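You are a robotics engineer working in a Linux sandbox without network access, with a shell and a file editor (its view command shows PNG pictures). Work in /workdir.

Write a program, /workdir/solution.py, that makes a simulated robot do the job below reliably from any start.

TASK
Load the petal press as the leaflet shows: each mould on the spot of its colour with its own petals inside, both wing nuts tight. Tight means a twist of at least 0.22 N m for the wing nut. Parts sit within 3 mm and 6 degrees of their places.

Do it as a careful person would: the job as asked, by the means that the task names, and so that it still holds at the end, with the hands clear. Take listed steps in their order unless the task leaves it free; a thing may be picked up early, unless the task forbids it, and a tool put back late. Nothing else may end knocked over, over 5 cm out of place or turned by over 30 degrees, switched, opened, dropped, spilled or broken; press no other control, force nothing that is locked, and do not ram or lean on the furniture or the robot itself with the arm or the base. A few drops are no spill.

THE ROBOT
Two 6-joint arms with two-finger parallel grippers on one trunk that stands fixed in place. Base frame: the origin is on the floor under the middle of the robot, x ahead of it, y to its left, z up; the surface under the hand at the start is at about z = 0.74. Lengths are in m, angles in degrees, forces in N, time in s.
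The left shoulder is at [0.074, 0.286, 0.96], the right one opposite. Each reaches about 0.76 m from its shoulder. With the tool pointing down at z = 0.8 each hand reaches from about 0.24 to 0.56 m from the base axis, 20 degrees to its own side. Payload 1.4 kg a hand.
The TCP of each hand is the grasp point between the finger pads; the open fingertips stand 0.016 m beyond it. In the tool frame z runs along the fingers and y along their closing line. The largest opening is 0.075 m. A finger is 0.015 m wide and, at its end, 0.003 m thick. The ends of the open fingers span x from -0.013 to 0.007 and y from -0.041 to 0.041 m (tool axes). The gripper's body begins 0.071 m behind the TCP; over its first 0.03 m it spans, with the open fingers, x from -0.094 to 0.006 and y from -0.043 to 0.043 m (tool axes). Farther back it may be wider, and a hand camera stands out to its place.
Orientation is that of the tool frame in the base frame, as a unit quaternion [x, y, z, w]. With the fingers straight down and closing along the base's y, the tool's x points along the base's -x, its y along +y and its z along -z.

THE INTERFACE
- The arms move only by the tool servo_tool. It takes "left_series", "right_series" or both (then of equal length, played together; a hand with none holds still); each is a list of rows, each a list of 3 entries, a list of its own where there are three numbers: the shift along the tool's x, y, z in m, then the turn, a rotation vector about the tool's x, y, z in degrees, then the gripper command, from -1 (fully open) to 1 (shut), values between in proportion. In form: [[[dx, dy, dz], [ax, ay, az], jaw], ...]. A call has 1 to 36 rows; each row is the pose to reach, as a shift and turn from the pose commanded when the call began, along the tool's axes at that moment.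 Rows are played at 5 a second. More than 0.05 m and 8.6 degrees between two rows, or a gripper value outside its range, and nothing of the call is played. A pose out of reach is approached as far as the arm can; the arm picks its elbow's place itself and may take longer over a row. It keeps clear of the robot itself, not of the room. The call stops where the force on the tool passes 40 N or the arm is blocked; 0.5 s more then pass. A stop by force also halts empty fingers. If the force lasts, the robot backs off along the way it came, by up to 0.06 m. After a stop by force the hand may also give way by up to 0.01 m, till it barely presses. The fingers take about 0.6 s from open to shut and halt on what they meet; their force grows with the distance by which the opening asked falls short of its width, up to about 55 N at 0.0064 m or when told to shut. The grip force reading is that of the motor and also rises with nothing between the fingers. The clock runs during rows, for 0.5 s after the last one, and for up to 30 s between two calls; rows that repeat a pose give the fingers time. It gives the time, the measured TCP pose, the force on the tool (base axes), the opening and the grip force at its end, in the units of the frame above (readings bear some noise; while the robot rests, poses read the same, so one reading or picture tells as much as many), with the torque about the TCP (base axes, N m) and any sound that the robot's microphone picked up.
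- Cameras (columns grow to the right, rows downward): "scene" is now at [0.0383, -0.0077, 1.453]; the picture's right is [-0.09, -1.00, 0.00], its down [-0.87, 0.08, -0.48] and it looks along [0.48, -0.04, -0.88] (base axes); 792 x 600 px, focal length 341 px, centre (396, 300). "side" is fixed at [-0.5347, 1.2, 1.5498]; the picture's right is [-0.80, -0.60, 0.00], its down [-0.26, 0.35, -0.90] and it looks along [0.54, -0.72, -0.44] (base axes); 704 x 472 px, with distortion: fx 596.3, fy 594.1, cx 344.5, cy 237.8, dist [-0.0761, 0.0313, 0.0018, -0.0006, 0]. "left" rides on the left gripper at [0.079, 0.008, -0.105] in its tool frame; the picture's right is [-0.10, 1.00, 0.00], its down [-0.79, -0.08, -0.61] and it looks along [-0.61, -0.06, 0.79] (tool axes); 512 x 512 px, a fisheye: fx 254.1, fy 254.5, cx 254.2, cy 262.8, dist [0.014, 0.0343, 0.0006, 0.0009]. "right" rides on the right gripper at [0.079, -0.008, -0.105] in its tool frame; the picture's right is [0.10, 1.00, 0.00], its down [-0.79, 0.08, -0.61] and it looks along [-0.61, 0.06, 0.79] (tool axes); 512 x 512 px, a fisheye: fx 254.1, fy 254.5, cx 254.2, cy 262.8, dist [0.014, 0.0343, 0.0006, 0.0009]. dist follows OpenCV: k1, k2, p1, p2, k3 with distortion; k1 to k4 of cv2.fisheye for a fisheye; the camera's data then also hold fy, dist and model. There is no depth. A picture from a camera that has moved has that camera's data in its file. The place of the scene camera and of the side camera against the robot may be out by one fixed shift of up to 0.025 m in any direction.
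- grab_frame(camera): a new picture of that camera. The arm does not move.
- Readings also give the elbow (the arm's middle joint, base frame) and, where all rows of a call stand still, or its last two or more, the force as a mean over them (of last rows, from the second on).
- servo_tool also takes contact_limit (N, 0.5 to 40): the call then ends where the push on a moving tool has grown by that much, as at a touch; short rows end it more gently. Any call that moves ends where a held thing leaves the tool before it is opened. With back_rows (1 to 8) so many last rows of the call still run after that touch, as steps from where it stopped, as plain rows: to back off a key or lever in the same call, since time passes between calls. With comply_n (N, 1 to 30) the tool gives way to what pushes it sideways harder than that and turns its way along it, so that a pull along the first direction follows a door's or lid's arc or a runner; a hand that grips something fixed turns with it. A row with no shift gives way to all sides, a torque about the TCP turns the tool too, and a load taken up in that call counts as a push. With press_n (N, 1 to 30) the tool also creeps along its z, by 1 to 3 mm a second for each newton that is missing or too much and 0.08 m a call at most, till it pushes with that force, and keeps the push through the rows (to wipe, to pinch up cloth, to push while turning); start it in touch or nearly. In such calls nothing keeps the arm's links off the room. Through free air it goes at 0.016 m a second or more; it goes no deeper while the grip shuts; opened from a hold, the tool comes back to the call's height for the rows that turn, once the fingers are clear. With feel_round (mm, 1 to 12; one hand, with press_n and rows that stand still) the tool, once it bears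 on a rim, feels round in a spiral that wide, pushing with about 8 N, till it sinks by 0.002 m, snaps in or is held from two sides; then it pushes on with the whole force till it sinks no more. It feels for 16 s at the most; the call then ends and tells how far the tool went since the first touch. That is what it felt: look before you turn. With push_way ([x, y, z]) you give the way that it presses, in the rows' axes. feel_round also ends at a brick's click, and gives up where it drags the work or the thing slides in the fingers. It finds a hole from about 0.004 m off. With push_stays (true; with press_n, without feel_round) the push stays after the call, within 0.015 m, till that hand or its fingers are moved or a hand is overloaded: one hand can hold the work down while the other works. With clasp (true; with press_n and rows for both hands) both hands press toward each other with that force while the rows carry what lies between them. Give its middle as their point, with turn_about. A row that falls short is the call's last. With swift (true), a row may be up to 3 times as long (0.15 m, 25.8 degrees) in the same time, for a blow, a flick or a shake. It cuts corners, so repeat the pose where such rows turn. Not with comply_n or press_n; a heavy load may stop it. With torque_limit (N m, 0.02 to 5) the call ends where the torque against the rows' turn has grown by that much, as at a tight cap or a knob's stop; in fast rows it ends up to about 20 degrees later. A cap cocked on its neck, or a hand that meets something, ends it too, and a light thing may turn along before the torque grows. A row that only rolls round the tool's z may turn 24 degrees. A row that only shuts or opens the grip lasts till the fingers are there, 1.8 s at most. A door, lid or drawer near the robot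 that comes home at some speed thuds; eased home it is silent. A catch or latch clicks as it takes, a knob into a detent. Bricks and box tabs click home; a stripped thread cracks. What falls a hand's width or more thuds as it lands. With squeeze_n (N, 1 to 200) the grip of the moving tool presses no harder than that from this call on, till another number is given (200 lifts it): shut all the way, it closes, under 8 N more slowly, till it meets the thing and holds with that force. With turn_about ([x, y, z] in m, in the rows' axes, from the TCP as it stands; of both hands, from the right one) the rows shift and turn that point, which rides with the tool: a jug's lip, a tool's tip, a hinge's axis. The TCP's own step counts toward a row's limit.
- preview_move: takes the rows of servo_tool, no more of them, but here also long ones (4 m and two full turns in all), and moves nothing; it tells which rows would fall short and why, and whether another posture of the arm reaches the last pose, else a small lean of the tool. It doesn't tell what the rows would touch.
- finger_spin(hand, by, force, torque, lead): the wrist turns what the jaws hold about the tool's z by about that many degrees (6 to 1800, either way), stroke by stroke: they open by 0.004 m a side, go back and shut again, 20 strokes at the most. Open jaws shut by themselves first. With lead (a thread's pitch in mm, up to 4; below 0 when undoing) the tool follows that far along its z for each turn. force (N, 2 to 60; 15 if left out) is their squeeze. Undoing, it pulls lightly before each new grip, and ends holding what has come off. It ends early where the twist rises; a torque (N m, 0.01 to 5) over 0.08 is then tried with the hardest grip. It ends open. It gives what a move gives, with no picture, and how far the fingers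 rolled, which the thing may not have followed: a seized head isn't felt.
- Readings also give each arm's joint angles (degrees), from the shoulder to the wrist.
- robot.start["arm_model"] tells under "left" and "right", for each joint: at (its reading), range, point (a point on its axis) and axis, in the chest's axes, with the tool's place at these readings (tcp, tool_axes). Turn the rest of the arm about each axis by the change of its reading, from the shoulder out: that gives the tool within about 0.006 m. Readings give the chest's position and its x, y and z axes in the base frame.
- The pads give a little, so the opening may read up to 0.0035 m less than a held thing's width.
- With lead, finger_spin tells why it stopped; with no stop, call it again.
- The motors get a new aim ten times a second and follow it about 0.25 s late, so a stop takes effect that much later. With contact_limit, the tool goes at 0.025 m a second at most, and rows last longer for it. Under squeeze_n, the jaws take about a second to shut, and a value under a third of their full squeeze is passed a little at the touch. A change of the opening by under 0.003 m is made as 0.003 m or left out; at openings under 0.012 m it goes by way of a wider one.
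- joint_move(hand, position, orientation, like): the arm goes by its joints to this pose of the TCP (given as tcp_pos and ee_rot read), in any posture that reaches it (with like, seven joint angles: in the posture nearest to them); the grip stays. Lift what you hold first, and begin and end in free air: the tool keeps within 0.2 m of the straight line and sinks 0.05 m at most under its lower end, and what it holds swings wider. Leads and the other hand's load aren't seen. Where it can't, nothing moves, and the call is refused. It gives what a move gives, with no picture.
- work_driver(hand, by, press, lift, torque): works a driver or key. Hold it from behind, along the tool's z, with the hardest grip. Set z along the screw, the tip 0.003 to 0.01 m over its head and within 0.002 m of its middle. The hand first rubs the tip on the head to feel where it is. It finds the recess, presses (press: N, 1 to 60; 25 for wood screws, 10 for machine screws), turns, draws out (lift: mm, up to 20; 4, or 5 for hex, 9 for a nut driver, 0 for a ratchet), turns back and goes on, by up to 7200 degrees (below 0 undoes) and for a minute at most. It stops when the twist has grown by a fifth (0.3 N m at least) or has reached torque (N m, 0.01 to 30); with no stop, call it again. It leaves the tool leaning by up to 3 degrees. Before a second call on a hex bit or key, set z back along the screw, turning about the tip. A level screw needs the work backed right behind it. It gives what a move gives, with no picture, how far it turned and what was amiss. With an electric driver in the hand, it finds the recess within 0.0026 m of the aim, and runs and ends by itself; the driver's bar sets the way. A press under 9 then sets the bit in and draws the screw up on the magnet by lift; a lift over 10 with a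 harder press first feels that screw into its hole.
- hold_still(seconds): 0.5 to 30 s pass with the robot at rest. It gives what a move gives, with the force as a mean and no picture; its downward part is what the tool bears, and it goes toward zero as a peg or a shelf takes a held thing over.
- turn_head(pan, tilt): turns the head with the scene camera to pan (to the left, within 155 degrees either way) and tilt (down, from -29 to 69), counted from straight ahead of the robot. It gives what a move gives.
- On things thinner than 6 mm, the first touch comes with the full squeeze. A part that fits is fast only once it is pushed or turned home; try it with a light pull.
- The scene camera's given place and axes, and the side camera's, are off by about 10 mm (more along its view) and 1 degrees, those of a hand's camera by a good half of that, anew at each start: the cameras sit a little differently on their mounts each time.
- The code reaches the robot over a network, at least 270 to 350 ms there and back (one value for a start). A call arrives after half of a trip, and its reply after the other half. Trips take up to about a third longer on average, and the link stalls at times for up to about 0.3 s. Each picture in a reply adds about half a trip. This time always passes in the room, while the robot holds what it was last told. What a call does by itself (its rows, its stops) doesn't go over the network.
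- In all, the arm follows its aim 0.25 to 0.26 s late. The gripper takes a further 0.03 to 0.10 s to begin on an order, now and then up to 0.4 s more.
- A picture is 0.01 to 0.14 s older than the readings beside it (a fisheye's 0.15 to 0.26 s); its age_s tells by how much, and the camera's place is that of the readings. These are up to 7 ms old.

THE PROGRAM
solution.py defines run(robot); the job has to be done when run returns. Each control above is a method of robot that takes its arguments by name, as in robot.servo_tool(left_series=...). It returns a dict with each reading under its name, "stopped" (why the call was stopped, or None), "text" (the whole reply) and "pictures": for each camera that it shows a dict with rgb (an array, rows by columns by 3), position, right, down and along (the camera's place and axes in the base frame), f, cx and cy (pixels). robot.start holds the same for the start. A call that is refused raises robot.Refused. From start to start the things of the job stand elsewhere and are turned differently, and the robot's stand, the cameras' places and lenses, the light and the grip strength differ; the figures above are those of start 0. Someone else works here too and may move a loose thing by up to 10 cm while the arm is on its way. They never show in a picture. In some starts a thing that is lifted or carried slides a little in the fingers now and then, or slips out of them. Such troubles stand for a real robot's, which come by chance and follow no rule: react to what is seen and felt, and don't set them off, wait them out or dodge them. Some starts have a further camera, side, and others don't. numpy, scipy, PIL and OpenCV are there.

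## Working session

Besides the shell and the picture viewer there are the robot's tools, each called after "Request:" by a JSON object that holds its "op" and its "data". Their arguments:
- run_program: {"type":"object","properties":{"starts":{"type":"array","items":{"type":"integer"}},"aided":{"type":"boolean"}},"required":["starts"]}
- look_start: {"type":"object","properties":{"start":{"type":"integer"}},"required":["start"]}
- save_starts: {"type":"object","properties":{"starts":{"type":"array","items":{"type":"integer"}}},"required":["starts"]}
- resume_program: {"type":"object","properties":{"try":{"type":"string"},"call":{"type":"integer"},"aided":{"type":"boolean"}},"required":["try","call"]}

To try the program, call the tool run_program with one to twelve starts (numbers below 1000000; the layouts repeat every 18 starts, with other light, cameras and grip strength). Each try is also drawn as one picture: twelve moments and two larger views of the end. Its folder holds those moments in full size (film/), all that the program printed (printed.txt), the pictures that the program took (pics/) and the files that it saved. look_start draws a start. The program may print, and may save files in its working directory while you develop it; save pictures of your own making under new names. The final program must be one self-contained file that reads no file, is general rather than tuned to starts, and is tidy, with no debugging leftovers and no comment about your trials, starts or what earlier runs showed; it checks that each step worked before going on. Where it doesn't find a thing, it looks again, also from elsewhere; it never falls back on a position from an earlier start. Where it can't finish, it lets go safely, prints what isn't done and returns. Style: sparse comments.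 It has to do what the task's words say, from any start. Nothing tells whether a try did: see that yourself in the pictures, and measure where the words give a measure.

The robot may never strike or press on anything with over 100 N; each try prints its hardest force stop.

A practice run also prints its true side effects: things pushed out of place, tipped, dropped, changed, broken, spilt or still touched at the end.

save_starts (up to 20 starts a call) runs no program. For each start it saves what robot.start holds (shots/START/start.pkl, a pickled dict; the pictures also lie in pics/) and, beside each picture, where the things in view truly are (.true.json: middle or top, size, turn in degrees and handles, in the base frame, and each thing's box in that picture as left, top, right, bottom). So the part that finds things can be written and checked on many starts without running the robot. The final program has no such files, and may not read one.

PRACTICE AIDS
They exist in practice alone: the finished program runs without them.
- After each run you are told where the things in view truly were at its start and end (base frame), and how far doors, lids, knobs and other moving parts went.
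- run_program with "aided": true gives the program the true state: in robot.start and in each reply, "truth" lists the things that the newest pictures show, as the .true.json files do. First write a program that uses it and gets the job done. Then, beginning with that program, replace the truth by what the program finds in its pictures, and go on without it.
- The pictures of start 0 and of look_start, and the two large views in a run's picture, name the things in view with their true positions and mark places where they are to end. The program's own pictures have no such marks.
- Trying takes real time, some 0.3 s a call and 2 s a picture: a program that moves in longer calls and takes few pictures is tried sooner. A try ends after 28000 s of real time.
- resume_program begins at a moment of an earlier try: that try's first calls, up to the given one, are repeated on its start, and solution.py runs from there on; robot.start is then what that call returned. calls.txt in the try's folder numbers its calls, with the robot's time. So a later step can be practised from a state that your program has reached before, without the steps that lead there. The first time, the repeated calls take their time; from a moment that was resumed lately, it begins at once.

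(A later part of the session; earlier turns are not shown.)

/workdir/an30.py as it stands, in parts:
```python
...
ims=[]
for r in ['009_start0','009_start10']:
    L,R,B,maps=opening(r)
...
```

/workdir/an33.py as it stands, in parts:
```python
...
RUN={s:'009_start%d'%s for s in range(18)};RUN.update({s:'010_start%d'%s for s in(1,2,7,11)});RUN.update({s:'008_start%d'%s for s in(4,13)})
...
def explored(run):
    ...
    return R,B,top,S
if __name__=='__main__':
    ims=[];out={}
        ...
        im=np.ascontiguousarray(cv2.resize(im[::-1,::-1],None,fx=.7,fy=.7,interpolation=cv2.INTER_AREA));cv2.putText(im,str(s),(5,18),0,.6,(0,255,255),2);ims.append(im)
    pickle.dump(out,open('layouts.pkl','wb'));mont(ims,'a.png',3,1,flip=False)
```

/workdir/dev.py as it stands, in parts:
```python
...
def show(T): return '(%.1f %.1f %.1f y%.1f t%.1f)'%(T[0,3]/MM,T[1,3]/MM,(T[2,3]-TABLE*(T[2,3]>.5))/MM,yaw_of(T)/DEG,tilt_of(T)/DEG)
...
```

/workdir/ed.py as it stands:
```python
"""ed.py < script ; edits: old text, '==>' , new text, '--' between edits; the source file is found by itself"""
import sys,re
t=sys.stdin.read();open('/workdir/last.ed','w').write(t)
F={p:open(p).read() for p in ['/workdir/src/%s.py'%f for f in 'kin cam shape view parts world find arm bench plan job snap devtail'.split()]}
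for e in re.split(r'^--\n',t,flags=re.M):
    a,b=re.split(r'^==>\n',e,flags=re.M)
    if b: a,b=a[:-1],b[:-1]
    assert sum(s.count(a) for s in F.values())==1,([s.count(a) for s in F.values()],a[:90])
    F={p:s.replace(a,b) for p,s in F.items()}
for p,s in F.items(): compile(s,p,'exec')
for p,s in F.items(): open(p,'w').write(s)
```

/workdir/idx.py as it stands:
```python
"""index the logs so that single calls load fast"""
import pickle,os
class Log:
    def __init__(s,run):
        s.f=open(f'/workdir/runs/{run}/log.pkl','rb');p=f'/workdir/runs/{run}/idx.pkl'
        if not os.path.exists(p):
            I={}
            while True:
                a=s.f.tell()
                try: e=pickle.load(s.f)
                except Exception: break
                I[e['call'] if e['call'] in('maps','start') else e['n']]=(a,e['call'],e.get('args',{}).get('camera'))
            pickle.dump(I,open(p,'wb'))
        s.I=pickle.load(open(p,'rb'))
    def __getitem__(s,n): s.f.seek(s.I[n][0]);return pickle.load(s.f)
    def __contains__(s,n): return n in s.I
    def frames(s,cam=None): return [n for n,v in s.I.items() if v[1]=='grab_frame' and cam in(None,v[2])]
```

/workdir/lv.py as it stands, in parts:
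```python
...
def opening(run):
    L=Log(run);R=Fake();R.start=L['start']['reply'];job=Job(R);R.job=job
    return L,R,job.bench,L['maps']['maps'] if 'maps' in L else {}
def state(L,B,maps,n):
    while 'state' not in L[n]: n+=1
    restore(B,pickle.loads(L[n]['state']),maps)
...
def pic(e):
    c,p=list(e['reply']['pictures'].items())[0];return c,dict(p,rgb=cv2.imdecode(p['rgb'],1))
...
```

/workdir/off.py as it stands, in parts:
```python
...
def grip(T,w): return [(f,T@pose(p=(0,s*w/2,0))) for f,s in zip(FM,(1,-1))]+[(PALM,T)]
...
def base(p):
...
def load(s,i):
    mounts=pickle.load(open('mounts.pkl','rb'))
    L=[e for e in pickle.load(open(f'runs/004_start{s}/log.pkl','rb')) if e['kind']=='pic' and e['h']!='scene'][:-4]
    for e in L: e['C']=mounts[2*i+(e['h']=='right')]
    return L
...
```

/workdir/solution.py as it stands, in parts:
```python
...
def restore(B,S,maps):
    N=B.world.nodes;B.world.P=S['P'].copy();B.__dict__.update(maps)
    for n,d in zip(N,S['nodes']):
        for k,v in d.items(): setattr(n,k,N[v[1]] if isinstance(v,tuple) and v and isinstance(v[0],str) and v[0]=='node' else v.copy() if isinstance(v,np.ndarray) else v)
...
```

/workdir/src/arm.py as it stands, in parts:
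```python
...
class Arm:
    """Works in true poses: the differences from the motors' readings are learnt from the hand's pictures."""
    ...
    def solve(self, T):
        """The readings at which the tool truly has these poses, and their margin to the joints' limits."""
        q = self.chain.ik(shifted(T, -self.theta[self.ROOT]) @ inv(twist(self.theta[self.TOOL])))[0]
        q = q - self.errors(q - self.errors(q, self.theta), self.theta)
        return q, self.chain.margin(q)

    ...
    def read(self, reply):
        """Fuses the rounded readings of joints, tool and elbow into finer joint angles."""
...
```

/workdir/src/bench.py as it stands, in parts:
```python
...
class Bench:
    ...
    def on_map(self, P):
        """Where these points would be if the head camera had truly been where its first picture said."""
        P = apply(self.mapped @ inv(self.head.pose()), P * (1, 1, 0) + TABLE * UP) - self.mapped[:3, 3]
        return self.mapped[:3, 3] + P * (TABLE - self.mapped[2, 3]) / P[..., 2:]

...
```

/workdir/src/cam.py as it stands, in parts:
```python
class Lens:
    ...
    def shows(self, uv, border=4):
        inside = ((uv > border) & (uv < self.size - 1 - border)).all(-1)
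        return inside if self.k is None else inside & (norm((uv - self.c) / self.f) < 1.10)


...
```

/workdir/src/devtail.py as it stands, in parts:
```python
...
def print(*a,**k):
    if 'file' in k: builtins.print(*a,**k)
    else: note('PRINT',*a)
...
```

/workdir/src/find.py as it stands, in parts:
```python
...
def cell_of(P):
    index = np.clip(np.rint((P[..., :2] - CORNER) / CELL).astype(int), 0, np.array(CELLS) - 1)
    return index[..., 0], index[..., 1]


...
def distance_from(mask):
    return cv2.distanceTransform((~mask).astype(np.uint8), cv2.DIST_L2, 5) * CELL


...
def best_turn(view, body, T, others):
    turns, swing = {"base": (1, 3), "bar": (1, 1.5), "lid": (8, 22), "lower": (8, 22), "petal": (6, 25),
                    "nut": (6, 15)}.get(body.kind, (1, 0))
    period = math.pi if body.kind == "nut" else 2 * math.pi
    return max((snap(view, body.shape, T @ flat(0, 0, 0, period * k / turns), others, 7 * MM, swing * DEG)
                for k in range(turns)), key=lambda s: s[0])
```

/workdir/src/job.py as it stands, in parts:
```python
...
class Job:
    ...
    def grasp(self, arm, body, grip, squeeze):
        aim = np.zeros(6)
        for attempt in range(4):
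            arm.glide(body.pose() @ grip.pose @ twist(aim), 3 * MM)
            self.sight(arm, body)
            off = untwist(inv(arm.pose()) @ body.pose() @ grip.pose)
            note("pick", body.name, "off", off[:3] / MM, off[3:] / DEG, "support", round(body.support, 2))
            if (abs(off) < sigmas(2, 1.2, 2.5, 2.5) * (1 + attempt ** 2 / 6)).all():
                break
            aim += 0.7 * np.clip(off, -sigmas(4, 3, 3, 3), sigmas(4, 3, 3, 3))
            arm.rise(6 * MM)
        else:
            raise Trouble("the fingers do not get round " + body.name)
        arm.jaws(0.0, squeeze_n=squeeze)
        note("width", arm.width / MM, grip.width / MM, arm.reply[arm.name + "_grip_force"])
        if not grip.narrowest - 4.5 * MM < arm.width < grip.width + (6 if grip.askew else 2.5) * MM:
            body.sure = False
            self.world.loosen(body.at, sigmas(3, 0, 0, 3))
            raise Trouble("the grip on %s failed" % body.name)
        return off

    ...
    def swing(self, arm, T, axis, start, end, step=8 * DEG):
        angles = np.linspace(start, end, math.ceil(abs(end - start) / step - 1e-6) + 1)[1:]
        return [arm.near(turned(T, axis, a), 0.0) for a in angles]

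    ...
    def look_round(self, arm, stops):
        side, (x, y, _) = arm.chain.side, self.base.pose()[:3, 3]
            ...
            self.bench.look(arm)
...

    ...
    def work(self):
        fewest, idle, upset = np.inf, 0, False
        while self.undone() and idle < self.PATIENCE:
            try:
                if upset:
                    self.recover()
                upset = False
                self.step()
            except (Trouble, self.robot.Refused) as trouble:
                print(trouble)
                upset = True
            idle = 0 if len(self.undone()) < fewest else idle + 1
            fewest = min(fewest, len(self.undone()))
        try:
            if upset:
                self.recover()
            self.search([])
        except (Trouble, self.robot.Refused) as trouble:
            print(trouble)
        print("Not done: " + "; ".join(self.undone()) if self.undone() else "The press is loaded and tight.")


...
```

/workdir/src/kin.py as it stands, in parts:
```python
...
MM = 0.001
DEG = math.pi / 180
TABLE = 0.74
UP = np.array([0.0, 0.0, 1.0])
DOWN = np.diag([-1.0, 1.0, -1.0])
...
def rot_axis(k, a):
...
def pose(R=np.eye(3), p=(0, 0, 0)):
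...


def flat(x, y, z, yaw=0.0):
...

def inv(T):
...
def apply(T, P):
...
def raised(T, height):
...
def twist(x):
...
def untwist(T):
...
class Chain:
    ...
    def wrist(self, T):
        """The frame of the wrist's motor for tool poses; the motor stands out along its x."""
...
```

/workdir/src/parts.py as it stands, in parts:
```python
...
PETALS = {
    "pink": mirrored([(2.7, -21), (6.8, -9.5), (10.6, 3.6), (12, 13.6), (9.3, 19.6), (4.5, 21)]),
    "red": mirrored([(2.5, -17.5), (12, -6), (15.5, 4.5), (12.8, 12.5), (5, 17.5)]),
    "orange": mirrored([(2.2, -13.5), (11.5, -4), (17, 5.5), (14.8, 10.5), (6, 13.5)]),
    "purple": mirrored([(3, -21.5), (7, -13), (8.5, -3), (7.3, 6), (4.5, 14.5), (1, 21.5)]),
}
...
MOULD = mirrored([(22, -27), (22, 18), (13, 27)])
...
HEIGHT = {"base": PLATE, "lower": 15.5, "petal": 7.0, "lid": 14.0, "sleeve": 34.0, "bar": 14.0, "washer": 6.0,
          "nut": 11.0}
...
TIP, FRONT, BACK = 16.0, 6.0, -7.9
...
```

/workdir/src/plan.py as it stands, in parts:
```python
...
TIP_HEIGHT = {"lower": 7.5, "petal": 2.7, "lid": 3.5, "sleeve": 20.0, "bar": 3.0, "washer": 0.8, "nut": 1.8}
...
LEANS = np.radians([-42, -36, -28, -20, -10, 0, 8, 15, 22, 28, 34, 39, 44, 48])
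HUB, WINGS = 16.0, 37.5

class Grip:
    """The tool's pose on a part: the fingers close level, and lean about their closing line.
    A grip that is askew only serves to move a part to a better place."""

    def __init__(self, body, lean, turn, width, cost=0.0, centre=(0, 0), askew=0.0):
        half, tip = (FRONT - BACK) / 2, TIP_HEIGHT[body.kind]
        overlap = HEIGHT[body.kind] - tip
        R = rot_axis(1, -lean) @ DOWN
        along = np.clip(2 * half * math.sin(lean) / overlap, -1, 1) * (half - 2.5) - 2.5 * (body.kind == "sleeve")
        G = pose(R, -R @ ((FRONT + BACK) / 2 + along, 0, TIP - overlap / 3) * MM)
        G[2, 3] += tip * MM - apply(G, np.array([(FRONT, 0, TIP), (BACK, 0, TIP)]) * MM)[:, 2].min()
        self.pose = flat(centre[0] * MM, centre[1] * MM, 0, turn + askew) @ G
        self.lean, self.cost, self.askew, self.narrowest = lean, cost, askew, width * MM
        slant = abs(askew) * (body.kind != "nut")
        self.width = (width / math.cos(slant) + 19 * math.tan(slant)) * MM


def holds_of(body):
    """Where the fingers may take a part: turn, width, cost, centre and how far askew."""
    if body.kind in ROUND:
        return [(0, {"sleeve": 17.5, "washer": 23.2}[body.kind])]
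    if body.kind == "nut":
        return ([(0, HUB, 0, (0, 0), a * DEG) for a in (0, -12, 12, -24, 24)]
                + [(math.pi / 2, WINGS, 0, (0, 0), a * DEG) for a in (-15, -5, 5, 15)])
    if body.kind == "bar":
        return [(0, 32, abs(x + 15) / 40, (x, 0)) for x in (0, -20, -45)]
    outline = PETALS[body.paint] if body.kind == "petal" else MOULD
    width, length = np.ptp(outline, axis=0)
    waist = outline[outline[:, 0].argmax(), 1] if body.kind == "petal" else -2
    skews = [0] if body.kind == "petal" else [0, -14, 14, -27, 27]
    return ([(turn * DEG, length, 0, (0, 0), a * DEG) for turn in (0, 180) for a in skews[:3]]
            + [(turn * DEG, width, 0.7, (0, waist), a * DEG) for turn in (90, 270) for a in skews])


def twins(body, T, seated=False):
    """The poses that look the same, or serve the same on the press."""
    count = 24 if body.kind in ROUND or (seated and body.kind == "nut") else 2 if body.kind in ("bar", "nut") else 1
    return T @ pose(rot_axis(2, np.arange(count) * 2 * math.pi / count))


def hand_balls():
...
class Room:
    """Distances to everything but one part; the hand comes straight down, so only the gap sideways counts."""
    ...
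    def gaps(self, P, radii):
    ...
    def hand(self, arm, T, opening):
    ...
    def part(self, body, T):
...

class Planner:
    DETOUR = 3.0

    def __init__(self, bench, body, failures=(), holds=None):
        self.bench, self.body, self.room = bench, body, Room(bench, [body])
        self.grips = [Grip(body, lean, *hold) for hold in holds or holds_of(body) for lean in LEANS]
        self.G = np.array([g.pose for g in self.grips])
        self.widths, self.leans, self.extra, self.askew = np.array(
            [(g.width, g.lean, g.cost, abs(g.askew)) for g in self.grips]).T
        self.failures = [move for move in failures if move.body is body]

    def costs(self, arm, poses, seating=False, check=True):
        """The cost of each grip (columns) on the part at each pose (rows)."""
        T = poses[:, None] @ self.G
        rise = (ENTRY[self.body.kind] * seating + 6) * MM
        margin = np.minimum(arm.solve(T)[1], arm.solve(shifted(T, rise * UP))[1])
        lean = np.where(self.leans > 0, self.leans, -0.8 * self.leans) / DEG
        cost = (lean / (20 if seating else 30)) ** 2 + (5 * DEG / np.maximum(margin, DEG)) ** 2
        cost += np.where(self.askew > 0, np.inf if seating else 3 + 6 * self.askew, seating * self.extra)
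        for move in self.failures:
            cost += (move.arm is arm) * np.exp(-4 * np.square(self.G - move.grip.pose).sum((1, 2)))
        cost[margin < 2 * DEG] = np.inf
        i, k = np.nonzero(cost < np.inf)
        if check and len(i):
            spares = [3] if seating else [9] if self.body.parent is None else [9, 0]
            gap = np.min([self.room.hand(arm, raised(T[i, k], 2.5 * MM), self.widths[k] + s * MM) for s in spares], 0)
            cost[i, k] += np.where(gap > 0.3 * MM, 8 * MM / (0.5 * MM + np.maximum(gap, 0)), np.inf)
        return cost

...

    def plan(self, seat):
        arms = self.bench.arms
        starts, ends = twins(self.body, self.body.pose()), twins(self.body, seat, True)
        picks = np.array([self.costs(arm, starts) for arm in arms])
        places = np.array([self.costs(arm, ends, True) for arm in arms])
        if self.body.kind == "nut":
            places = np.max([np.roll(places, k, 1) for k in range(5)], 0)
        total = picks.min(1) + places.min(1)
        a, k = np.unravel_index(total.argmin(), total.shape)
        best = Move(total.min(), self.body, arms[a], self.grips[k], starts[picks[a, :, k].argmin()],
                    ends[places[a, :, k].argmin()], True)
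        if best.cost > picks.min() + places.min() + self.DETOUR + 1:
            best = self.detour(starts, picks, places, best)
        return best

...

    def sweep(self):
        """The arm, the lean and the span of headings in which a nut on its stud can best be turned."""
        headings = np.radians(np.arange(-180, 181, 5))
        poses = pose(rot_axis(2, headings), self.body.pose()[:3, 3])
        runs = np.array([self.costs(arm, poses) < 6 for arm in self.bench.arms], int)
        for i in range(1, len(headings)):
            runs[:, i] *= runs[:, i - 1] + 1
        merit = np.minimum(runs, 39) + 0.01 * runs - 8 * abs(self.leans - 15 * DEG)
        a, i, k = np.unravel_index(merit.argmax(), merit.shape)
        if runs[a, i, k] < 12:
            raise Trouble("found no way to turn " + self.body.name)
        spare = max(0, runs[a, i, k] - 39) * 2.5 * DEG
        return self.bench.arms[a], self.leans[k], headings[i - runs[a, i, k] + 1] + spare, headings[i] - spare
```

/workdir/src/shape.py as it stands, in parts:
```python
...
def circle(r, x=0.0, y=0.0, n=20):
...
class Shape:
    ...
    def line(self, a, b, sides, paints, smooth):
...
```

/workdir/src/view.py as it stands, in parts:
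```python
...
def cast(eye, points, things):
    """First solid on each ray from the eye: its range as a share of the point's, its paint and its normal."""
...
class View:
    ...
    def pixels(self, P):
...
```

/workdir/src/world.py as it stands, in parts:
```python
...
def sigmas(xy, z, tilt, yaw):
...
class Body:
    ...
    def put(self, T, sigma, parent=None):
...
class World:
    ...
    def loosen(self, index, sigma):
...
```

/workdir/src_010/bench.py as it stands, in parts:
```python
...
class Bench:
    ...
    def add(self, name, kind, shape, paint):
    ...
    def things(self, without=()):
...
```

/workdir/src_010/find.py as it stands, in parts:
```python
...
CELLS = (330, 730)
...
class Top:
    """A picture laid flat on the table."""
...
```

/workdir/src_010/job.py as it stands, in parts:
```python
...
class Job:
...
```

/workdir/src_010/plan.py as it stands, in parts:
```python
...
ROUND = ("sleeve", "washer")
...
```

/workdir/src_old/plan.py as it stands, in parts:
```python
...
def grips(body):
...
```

```bash
cd /workdir && python ed.py <<'E'
def in_view(view, shape, T, screens):
    """The share of a part that is in the picture and not behind the hand."""
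    P = apply(T, shape.rows[::5, :3])
    free = view.lens.shows(view.pixels(P))
    if screens:
        free &= cast(view.pose[:3, 3], P, [(s, node.pose()) for s, node in screens])[0] > 1
    return free.mean()
==>
def in_view(view, shape, T, others):
    """The share of a part that is in the picture and not behind other things."""
    P = apply(T, shape.rows[::5, :3])
    free = view.lens.shows(view.pixels(P))
    if others:
        free &= cast(view.pose[:3, 3], P, others)[0] > 0.998
    return free.mean()
--
                best = max(best, (0.7 * fit + 0.3 * colour, T), key=lambda b: b[0])
==>
                shown = min(1, in_view(self.view, body.shape, T, others) + 0.15)
                best = max(best, ((0.7 * fit + 0.3 * colour) * shown, T), key=lambda b: b[0])
--
        if score < least or in_view(top.view, body.shape, T, screens) < 0.8:
==>
        if score < least:
--
            if not b.sure and scale[b] > 900 and in_view(view, b.shape, b.pose(), screens) > 0.9:
                view.pose = camera.pose(match.x)
                others = [(o.shape, o.pose(match.x)) for o in bodies if o is not b]
                fit, T = best_turn(view, b, b.pose(match.x), others + [(s, n.pose(match.x)) for s, n in screens])
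==>
            view.pose, hand = camera.pose(match.x), [(shape, node.pose(match.x)) for shape, node in screens]
            if not b.sure and scale[b] > 900 and in_view(view, b.shape, b.pose(match.x), hand) > 0.9:
                others = [(o.shape, o.pose(match.x)) for o in bodies if o is not b]
                fit, T = best_turn(view, b, b.pose(match.x), others + hand)
E
cat > mock.py <<'E'
"""dry run of the job on explored layouts (layouts.pkl), with ideal arms and no pictures: mock.py 0 1 2 [v] [r=seed]"""
from lv import *
import dev
V='v' in sys.argv;O=dict(a.split('=') for a in sys.argv if '=' in a);LAY=pickle.load(open('layouts.pkl','rb'))
def nt(*a):
    if V or a[0] in('PLAN','WRENCH'): OUT.append(a)
dev.note=nt
R=opening('009_start0')[1];R.Refused=KeyError
def dry(s,seed):
    job=Job(R);B=job.bench;restore(B,*LAY[s]);stat=dict(rows=0,gap=(9,))
    if seed:
        g=np.random.default_rng(seed*100+s)
        for b in B.lowers+B.lids+B.nuts: b.local=b.local@flat(0,0,0,g.uniform(0,6.3))
        if g.random()<.3: B.base.local=B.base.local@flat(0,0,0,math.pi)
    for b in B.parts:
        if not b.known: b.put(flat(.56,-.37,TABLE),1e-3)
    def play(s,path,**k):
        qs=[s.q]
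        for e in path:
            q,s.opening=e if isinstance(e,tuple) else (e,s.opening)
            qs+=[(qs[-1]+q)/2,q];stat['rows']+=1
        if len(path)>6:
            r=Room(B,B.parts+[B.board],.7);r.ROBOT_FRONT=-1
            stat['gap']=min(stat['gap'],(round(float(r.hand(s,np.array([s.pose(q=q) for q in qs]),s.width).min()/MM),1),OUT[-1][1] if OUT else ''))
        s.q=s.goal=q;s.parked=False
        if 'squeeze_n' in k: s.width=job.w
        elif s.opening>0: s.width=s.opening
    Arm.play=play;Arm.led=lambda s,p:list(p);Arm.strain=lambda *a,**k:0;Arm.anchor=lambda *a:True
    def look(s,arm,wanted=None):
        for b in s.parts: b.seen,b.support=20,1.
    def confirm(s,view,arm,body,seat,sigma,least): body.local=body.seat=seat
    def survey(s): s.changed=False
    Bench.look=look;Bench.survey=survey;Bench.picture=Bench.follow=lambda *a:None;Bench.confirm=confirm
    g0=job.grasp;turn={}
    def grasp(arm,body,grip,sq): job.w=grip.width-MM;return g0(arm,body,grip,sq)
    def stroke(arm,nut,room):
        arm.play(job.swing(arm,arm.pose(),nut.pose()[:3,3],0,-room));turn[nut]=turn.get(nut,[])+[round(room/DEG)];return room,sum(turn[nut])>700
    job.grasp=grasp;job.stroke=stroke;job.PATIENCE=4
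    t=time.time()
    for arm in B.arms[::-1]: list(job.look_round(arm, ((0.15, 0.92, 0.0, 0.075), (0.25, 0.88, 0.9, 0.0), (0.12, 0.87, -1.3, 0.04))))
    job.work();print('==',s,seed,round(time.time()-t),'s',stat,[len(v) for v in turn.values()]);return job
if __name__=='__main__':
  for s in [int(a) for a in sys.argv[1:] if a.isdigit()]:
   for seed in eval(O.get('r','[0]')):
    OUT=[];seen=set();dev.print=lambda *a:(str(a) in seen or 'loaded' in str(a) or 'Not done' in str(a) or print(*a),seen.add(str(a)))
    dry(s,seed)
    if V:
        for o in OUT: print(*o)
    elif 'q' not in sys.argv: print('   ',' '.join('%s:%s%d/%.0f%s'%(o[1][:3],o[2][0],o[3],o[5],('x' if o[4]==44 else '')+('' if o[6] else '>')) if o[0]=='PLAN' else 'W%s%d/%d'%(o[1][0],o[2],o[4]-o[3]) for o in OUT if o[0]!='PLAN' or o[5]>5 or not o[6]))
E
python an33.py | cut -c1-80 | grep -v '\[\]'; (python mock.py 0 1 2 3 4 5 6 7 8 > m1.txt 2>&1 & python mock.py 9 10 11 12 13 14 15 16 17 > m2.txt 2>&1; wait); cat m1.txt m2.txt
```

```text
4 [('pink pet', 0.66), ('orange p', 0.58)] wall 187 leaflet 70 slope 0.0
7 [('orange p', 0.66)] wall 237 leaflet 112 slope -1.1
8 [('pink pet', 0.67)] wall 186 leaflet 65 slope 0.9
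12 [('orange p', 0.58), ('sleeve 2', 0.57)] wall 220 leaflet 100 slope -0.3
14 [('pink pet', 0.65), ('orange p', 0.59)] wall 188 leaflet 76 slope -2.0
== 0 0 35 s {'rows': 3544, 'gap': (5.7, 'nut 1')} [4, 4]
    whi:l34/6x yel:l0/5> nut:r34/16> Wr14/190 Wl14/190
== 1 0 31 s {'rows': 3768, 'gap': (0.5, 'teal lid')} [5, 5]
    whi:l-10/6x> tea:l39/9x> Wl14/190 Wr14/190
== 2 0 48 s {'rows': 4399, 'gap': (3.6, 'sleeve 2')} [8, 5]
    blu:l34/6x yel:l8/5> tea:l34/8x> whi:l0/9> pin:r34/6 yel:l0/6> blu:l0/6> tea:l34/8> was:r34/6 nut:r39/8 Wl48/135 Wr14/190
== 3 0 48 s {'rows': 3680, 'gap': (5.9, 'teal lid')} [4, 4]
    tea:l0/5x> whi:l-10/6x> tea:l28/7x> Wl14/190 Wr14/190
== 4 0 51 s {'rows': 3772, 'gap': (2.9, 'white lower mould')} [5, 5]
    tea:l34/6x yel:l0/5> yel:l34/5 blu:l-10/6x> Wl14/190 Wr14/190
== 5 0 39 s {'rows': 4123, 'gap': (6.4, 'orange petal stack')} [4, 8]
    whi:l28/5x blu:l34/10x yel:l34/11> tea:l0/11> tea:r28/7> blu:l0/6> yel:l22/6x> nut:r34/6 Wr14/190 Wl39/145
== 6 0 32 s {'rows': 3833, 'gap': (6.0, 'red petal stack')} [6, 5]
    whi:l34/6x tea:l0/5x> yel:l0/5x> blu:l0/5x> nut:r34/6 Wr22/165 Wr14/190
found no way to fit yellow lower mould
== 7 0 8 s {'rows': 820, 'gap': (9,)} []
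    whi:l39/11> tea:l0/11> tea:r39/7
== 8 0 80 s {'rows': 4085, 'gap': (-1.6, 'blue lower mould')} [4, 5]
    yel:l28/7x> tea:l44/10x> yel:l0/5> tea:l-20/6x> sle:r-36/6 nut:r34/6 nut:r-28/16> Wl14/190 Wr14/190
== 9 0 24 s {'rows': 3779, 'gap': (2.4, 'nut 2')} [5, 5]
    blu:l8/5> yel:l0/6x> nut:r39/8 Wl14/190 Wr14/190
== 10 0 65 s {'rows': 3991, 'gap': (-2.3, 'nut 1')} [5, 4]
    yel:l0/5> tea:l0/5> blu:l-28/7x> whi:l48/20> nut:r44/10 nut:r-28/16> Wr14/190 Wr14/190
== 11 0 68 s {'rows': 3774, 'gap': (-1.0, 'blue lower mould')} [4, 5]
    whi:l-28/7x> blu:l39/8 tea:l8/5x yel:l-20/6x> nut:r22/14> Wl14/190 Wr14/189
found no way to fit sleeve 2
== 12 0 54 s {'rows': 2268, 'gap': (-1.0, 'yellow lid')} []
    yel:r8/5 blu:l0/5x> yel:l-20/8> whi:l48/23>
== 13 0 37 s {'rows': 3831, 'gap': (8.4, 'yellow lid')} [5, 4]
    tea:l22/7> pin:r0/6> nut:r34/9> Wr14/190 Wl14/190
== 14 0 60 s {'rows': 3971, 'gap': (4.3, 'teal lid')} [5, 4]
    yel:l0/5> pin:r34/6 yel:l0/6> tea:l28/9> sle:r39/7 nut:r34/16> Wr14/189 Wl14/189
== 15 0 46 s {'rows': 3729, 'gap': (-0.6, 'orange petal stack')} [4, 4]
    yel:l-20/6x> tea:l48/23> tea:l0/5> Wl14/190 Wr14/190
== 16 0 43 s {'rows': 4077, 'gap': (6.4, 'white lid')} [5, 5]
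    yel:l0/7> tea:l0/7> whi:l28/7> yel:l0/5> whi:l34/9x> Wl14/190 Wr14/190
== 17 0 53 s {'rows': 3903, 'gap': (8.0, 'nut 2')} [4, 5]
    whi:l0/5> tea:l28/7> blu:l0/5> yel:l34/8x> Wr14/190 Wr14/190
```

```bash
cd /workdir && cat > an34.py <<'E'
from an33 import *
ims=[]
for s,c in((7,(290,150,420,250)),(12,(480,180,610,280))):
    R,B,top,S=explored(RUN[s]);v=top.view
    m=cv2.resize(R.pic['rgb'][...,::-1],None,fx=5,fy=5,interpolation=cv2.INTER_CUBIC);P=Top(v,TABLE).points[(B.from_tall<=0)&(distance_from(B.from_tall>0)<2.5*MM)]
    for p in v.pixels(P): cv2.circle(m,(int(p[0]*5+2),int(p[1]*5+2)),1,(0,0,255),-1)
    ims.append(m[c[1]*5:c[3]*5,c[0]*5:c[2]*5])
    if s==7:
        b=B.lowers[3];p=Planner(B,b);a=B.arms[0];T=b.pose()@p.G;g=p.room.hand(a,raised(T,2.5*MM),p.widths+9*MM);mg=a.solve(T)[1]
        for k in np.argsort(-np.where(mg>0,g,-1))[:4]: print(p.leans[k]/DEG,p.grips[k].askew/DEG,p.widths[k],g[k]/MM,mg[k]/DEG)
cv2.imwrite('a.png',np.hstack(ims))
E
python an34.py; grep -h "seek sleeve" runs/009_start12/notes.txt | head -3
```

```text
44.0 -14.0 0.06039036803891493 -7.705416096993921 16.371326581095037
44.0 0.0 0.054 -19.0 5.3501234675950045
48.0 -14.0 0.06039036803891493 -23.555199269376867 27.094267718412326
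48.0 0.0 0.054 -25.78694285705434 19.021228160352315
4 t6 seek sleeve 1 0.98 (274.4 -512.3 0.0 y0.0 t0.0)
4 t6 seek sleeve 2 0.53 (220.0 492.0 0.0 y0.0 t0.0)
119 t295 seek sleeve 2 0.56 (514.3 -334.8 0.0 y0.0 t0.0)
```

View /workdir/a.png

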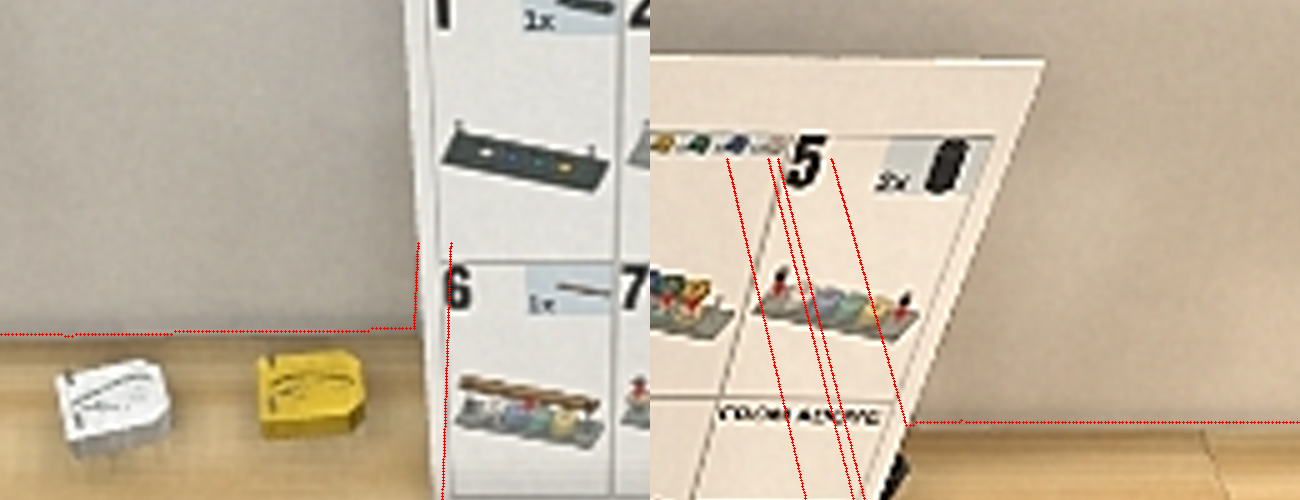

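```bash
cd /workdir && python ed.py <<'E'
        flank = abs(np.roll(foot, 3) - np.roll(foot, -3)) > 4
        tall = np.arange(CELLS[0])[:, None] >= minimum_filter1d(np.where(flank, CELLS[0], foot), 3)
==>
        foot = maximum_filter1d(minimum_filter1d(foot, 25), 25)
        flank = minimum_filter1d(maximum_filter1d(abs(np.roll(foot, 3) - np.roll(foot, -3)), 21), 23) > 5
        tall = (np.arange(CELLS[0])[:, None] >= foot) & ~flank
E
python an33.py >/dev/null; cat > an34.py <<'E'
from mock import *
for s in range(18):
    job=Job(R);B=job.bench;restore(B,*LAY[s]);m=B.on_map(B.base.pose()[:3,3]);i,j=cell_of(m+(0.15,0,0));t=B.from_tall[i]<=0;e=np.nonzero(np.diff(t))[0]
    print(s,((e-j)*2).tolist(),end='; ')
for s in (7,12):
    job=Job(R);B=job.bench;restore(B,*LAY[s])
    if s==7: b=B.lowers[3];a=B.arms[0]
    else:
        L,_,B2,maps=opening('009_start12');state(L,B2,maps,max(L));b=B.sleeves[1];a=B.arms[1];print([show(x.pose()) for x in B2.sleeves+B2.nuts]);print([o['centre'] for f in glob.glob('shots/12/pics/*.true.json') for o in json.load(open(f)) if 'sleeve' in o['name']]);b.put(flat(.525,-.36,TABLE),1e-3)
    p=Planner(B,b);T=(twins(b,b.pose())[:,None]@p.G).reshape(-1,4,4);W=np.tile(p.widths,len(T)//len(p.G));g=p.room.hand(a,raised(T,2.5*MM),W+9*MM);mg=a.solve(T)[1];r=p.room
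    for k in np.argsort(-np.where(mg>0,g,-1))[:2]:
        P=np.r_[apply(T[k],r.POINTS+np.outer(r.SIDES,(0,.5,0))*(W[k]+9*MM)),apply(a.chain.wrist(T[k]),r.WRIST[:,:3])]+2.5*MM*UP;rad=np.r_[r.RADII,r.WRIST[:,3]];gg=r.gaps(P[:,None],rad[:,None])
        print(p.leans[k%len(p.G)]/DEG,g[k]/MM,[(np.r_[r.POINTS,r.WRIST[:,:3]][i]/MM,P[i]/MM,round(gg[i]/MM)) for i in np.argsort(gg)[:3]])
E
python an34.py
```

```text
0 [-210, 204, 604, 774]; 1 [-228, 200]; 2 [-190, 230, 636, 756]; 3 [-220, 212, 622, 820]; 4 [-254, 164, 620, 800]; 5 [-210, 212, 634, 788]; 6 [-200, 208, 602, 812]; 7 [-262, 152, 594, 782]; 8 [-262, 160, 586, 672]; 9 [-188, 230, 612, 672]; 10 [-176, 242, 632, 810]; 11 [-300, 130, 558, 714]; 12 [-230, 194, 646, 760]; 13 [-814, -766, -216, 204]; 14 [-192, 228, 612, 680]; 15 [-196, 222, 632, 826]; 16 [-186, 236, 656, 762]; 17 [-182, 236, 642, 856]; 44.0 -7.705416096993921 [(array([  92.,    0., -100.]), array([554.4, 141. , 773.7]), -8), (array([-79.9, -31.3, -64. ]), array([697. ,  62.8, 867.2]), -5), (array([-67.6, -31.3, -64. ]), array([688.2,  63.6, 858.7]), -5)]
44.0 -19.0 [(array([ -6.3, -31.3, -64. ]), array([660.2,  59.7, 816.1]), -19), (array([  6. , -31.3, -64. ]), array([651.5,  58.3, 807.5]), -13), (array([-18.5, -31.3, -64. ]), array([668.9,  61.1, 824.6]), -7)]Traceback (most recent call last):
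  File "/workdir/an34.py", line 9, in <module>
    L,_,B2,maps=opening('009_start12');state(L,B2,maps,max(L));b=B.sleeves[1];a=B.arms[1];print([show(x.pose()) for x in B2.sleeves+B2.nuts]);print([o['centre'] for f in glob.glob('shots/12/pics/*.true.json') for o in json.load(open(f)) if 'sleeve' in o['name']]);b.put(flat(.525,-.36,TABLE),1e-3)
                                                       ~~~^^^
  File "/workdir/idx.py", line 15, in __getitem__
    def __getitem__(s,n): s.f.seek(s.I[n][0]);return pickle.load(s.f)
                                   ~~~^^^
KeyError: 0
```

```bash
cd /workdir && python - <<'E'
s=open('src/plan.py').read()
a=s.index('class Grip:');b=s.index('def twins')
s=s[:a]+'''class Grip:
    """The tool's pose on a part: the fingers close level, and lean about their closing line.
    A rough grip, askew or banked, only serves to fetch a part from an awkward place."""

    def __init__(self, body, lean, turn, width, cost=0.0, centre=(0, 0), askew=0.0, bank=0.0):
        half, tip = (FRONT - BACK) / 2, max(TIP_HEIGHT[body.kind], 0.5 + (width / 2 + 4) * math.sin(abs(bank)))
        overlap = HEIGHT[body.kind] - tip
        R = rot_axis(1, -lean) @ DOWN
        along = np.clip(2 * half * math.sin(lean) / overlap, -1, 1) * (half - 2.5) - 2.5 * (body.kind == "sleeve")
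        G = pose(R, -R @ ((FRONT + BACK) / 2 + along, 0, TIP - overlap / 3) * MM)
        G[2, 3] -= apply(G, np.array([(FRONT, 0, TIP), (BACK, 0, TIP)]) * MM)[:, 2].min()
        place = flat(centre[0] * MM, centre[1] * MM, tip * MM, turn)
        self.pose = place @ pose(rot_axis(2, askew) @ rot_axis(0, bank)) @ G
        slant = askew * (body.kind != "nut")
        self.square = place @ pose(rot_axis(2, askew - slant)) @ G
        self.lean, self.cost, self.rough, self.narrowest = lean, cost, abs(askew) + 2 * abs(bank), width * MM
        self.width = (width / math.cos(slant) / math.cos(bank) + 19 * abs(slant) + overlap * abs(bank)) * MM


def holds_of(body):
    """Where the fingers may take a part: turn, width, cost and centre."""
    if body.kind in (*ROUND, "nut"):
        return [(0, {"sleeve": 17.5, "washer": 23.2, "nut": HUB}[body.kind], 0, (0, 0))]
    if body.kind == "bar":
        return [(0, 32, abs(x + 15) / 40, (x, 0)) for x in (0, -20, -45)]
    outline = PETALS[body.paint] if body.kind == "petal" else MOULD
    width, length = np.ptp(outline, axis=0)
    waist = outline[outline[:, 0].argmax(), 1] if body.kind == "petal" else -2
    return [(k * math.pi / 2, *((width, 0.7, (0, waist)) if k % 2 else (length, 0, (0, 0)))) for k in range(4)]


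def rough_holds_of(body):
    holds = holds_of(body) + [(math.pi / 2, WINGS, 0, (0, 0))] * (body.kind == "nut")
    skews = (-26, -17, -8, 1, 9, 17, 26) if body.kind in ("lower", "lid", "nut") else (0,)
    banks = {"sleeve": (-24, -12, 12, 24), "washer": (-7, 7), "petal": (), "bar": ()}.get(body.kind, (-9, 0, 9))
    return [(*hold, a * DEG, b * DEG) for hold in holds for a in skews for b in banks
            if abs(a) < 20 or hold[1] in (HUB, 44)]


'''+s[b:]
a=s.index('class Planner:');b=s.index('    def costs(')
s=s[:a]+'''class Planner:
    DETOUR = 3.0

    def __init__(self, bench, body, failures=(), holds=None):
        self.bench, self.body, self.room = bench, body, Room(bench, [body])
        self.failures = [move for move in failures if move.body is body]
        self.use([Grip(body, lean, *hold) for hold in holds or holds_of(body) for lean in LEANS])

    def use(self, grips):
        self.grips, self.G = grips, np.array([g.pose for g in grips])
        self.widths, self.leans, self.extra, self.rough = np.array([(g.width, g.lean, g.cost, g.rough) for g in grips]).T

'''+s[b:]
a=s.index('    def plan(self');b=s.index('    def sweep(')
s=s[:a]+'''    def both(self, poses, **options):
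        return np.array([self.costs(arm, poses, **options) for arm in self.bench.arms])

    def plan(self, seat):
        """The best move to the seat, or else to a place from which the seat is easier to reach."""
        body, starts, ends = self.body, twins(self.body, self.body.pose()), twins(self.body, seat, True)
        picks = self.both(starts)
        if picks.min() > 5:
            self.use(self.grips + [Grip(body, lean, *hold) for hold in rough_holds_of(body) for lean in LEANS])
            picks = self.both(starts)
        places = self.both(ends, seating=True)
        if body.kind == "nut":
            places = np.max([np.roll(places, k, 1) for k in range(5)], 0)
        starts, picks = starts[picks.argmin(1)], picks.min(1)
        ends, places = ends[places.argmin(1)], places.min(1)
        a, k = best_of(picks + places)
        move = Move(picks[a, k] + places[a, k], body, self.bench.arms[a], self.grips[k], starts[a, k], ends[a, k], True)
        if move.cost > picks.min() + places.min() + self.DETOUR + 1:
            keep = np.union1d(np.argsort(picks.min(0))[:24], np.argsort(places.min(0))[:16])
            self.use([self.grips[k] for k in keep])
            move = self.detour(starts[:, keep], picks[:, keep], places[:, keep], move)
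        return move

    def detour(self, starts, picks, places, best):
        spots = self.spots().reshape(-1, 4, 4)
        if not len(spots):
            return best
        rough = self.both(spots, check=False)
        put, take = ((rough + c[:, None]).min((0, 2)) for c in (picks, places))
        alike, again = min(12, len(twins(self.body, spots[0]))), places.min() + 3 * self.DETOUR
        take = np.tile(take.reshape(len(spots) // 12, alike, -1).min(1), alike).ravel()
        hope = put + np.minimum(take, again) + self.DETOUR
        for n in np.argsort(hope)[[k * (k + 6) // 4 for k in range(40) if k * (k + 6) // 4 < len(hope)]]:
            if hope[n] + 1 >= best.cost:
                break
            if self.room.part(self.body, spots[n, None])[0] < 4 * MM:
                continue
            costs = self.both(twins(self.body, spots[n]))
            a, k = best_of(picks + costs[:, 0])
            cost = picks[a, k] + costs[a, 0, k] + min((places + costs.min(1)).min(), again) + self.DETOUR
            if cost < best.cost:
                best = Move(cost, self.body, self.bench.arms[a], self.grips[k], starts[a, k], spots[n], False)
        return best

'''+s[b:]
open('src/plan.py','w').write(s)
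E
python ed.py <<'E'
np.where(self.askew > 0, np.inf if seating else 3 + 6 * self.askew, seating * self.extra)
==>
np.where(self.rough > 0, np.inf if seating else 2 + 6 * self.rough, seating * self.extra)
--
Move = namedtuple(
==>
def best_of(costs):
    return np.unravel_index(costs.argmin(), costs.shape)


Move = namedtuple(
--
        merit = np.minimum(runs, 39) + 0.01 * runs - 8 * abs(self.leans - 15 * DEG)
        a, i, k = np.unravel_index(merit.argmax(), merit.shape)
==>
        a, i, k = best_of(25 * abs(self.leans - 15 * DEG) - np.minimum(runs, 39) - 0.01 * runs)
--
(6 if grip.askew else 2.5)
==>
(6 if grip.rough else 2.5)
--
        if grip.width > grip.narrowest:
            off[5] = -grip.askew * np.clip((grip.width - arm.width - MM) / (grip.width - grip.narrowest), 0, 1)
        T = arm.pose() @ twist(off * (1, 1, 1, 1, 1, 0)) @ inv(grip.pose) @ flat(0, 0, 0.4 * MM, -off[5])
        body.move(T)
        yaw = 0 if body.kind in ROUND else 6 if grip.askew else 2
        self.world.loosen(body.at, sigmas(2 if grip.askew else 0.9, 0.3, 0.7, yaw))
==>
        squared = np.clip((grip.width - arm.width - MM) / (grip.width - grip.narrowest + 1e-6), 0, 1)
        G = grip.pose @ twist(squared * untwist(inv(grip.pose) @ grip.square))
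        body.move(raised(arm.pose() @ twist(off) @ inv(G), 0.4 * MM))
        self.world.loosen(body.at, sigmas(0.9, 0.3, 0.7, 2 * (body.kind not in ROUND)) * (3.5 if grip.rough else 1))
E
sed -i 's/flat(.56,-.37,TABLE)/flat(.52,-.345,TABLE)/' mock.py; python - <<'E'
import glob,json
print([o['centre'] for f in glob.glob('shots/12/pics/*.true.json') for o in json.load(open(f)) if 'sleeve' in o['name'] or 'base' in o['name']])
E
grep -h -E "PLAN sleeve|seek sleeve" runs/009_start12/notes.txt | tail -3 | cut -c1-120; (python mock.py 7 10 > m1.txt 2>&1 & python mock.py 12 15 > m2.txt 2>&1; wait); cat m1.txt m2.txt
```

```text
564 t1321 PLAN sleeve 1 right 0 18.0 1.7 True (263.9 -538.2 -0.0 y-106.2 t0.0) (368.9 -233.7 16.1 y71.0 t0.2)
584 t1372 PLAN sleeve 1 right 0 18.0 2.0 True (368.9 -232.8 12.5 y-64.0 t0.8) (369.1 -233.8 16.2 y71.0 t0.2)
606 t1429 PLAN sleeve 1 right 0 18.0 2.0 True (368.8 -232.7 13.0 y-63.6 t0.7) (369.0 -233.5 16.1 y71.0 t0.2)
== 7 0 15 s {'rows': 4115, 'gap': (1.0, 'yellow lower mould')} [8, 4]
    whi:l39/11> tea:l0/11> tea:r39/7 yel:l44/23> blu:l34/5 yel:l0/5x> whi:l-10/7x> Wl14/160 Wr14/190
== 10 0 22 s {'rows': 4008, 'gap': (-2.3, 'nut 1')} [5, 4]
    yel:l0/5> tea:l0/5> blu:l-28/7x> whi:l39/17> nut:r44/10 nut:r-28/15> Wr14/190 Wr14/190
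found no way to fit sleeve 2
== 12 0 16 s {'rows': 2269, 'gap': (-1.0, 'yellow lid')} []
    yel:r8/5 blu:l0/5x> yel:l-20/8> whi:l-36/17>
== 15 0 15 s {'rows': 3743, 'gap': (-2.6, 'teal lower mould')} [4, 4]
    yel:l-20/6x> tea:l28/16> tea:l0/5> Wl14/190 Wr14/190
Traceback (most recent call last):
  File "<stdin>", line 2, in <module>
TypeError: string indices must be integers, not 'str'
```

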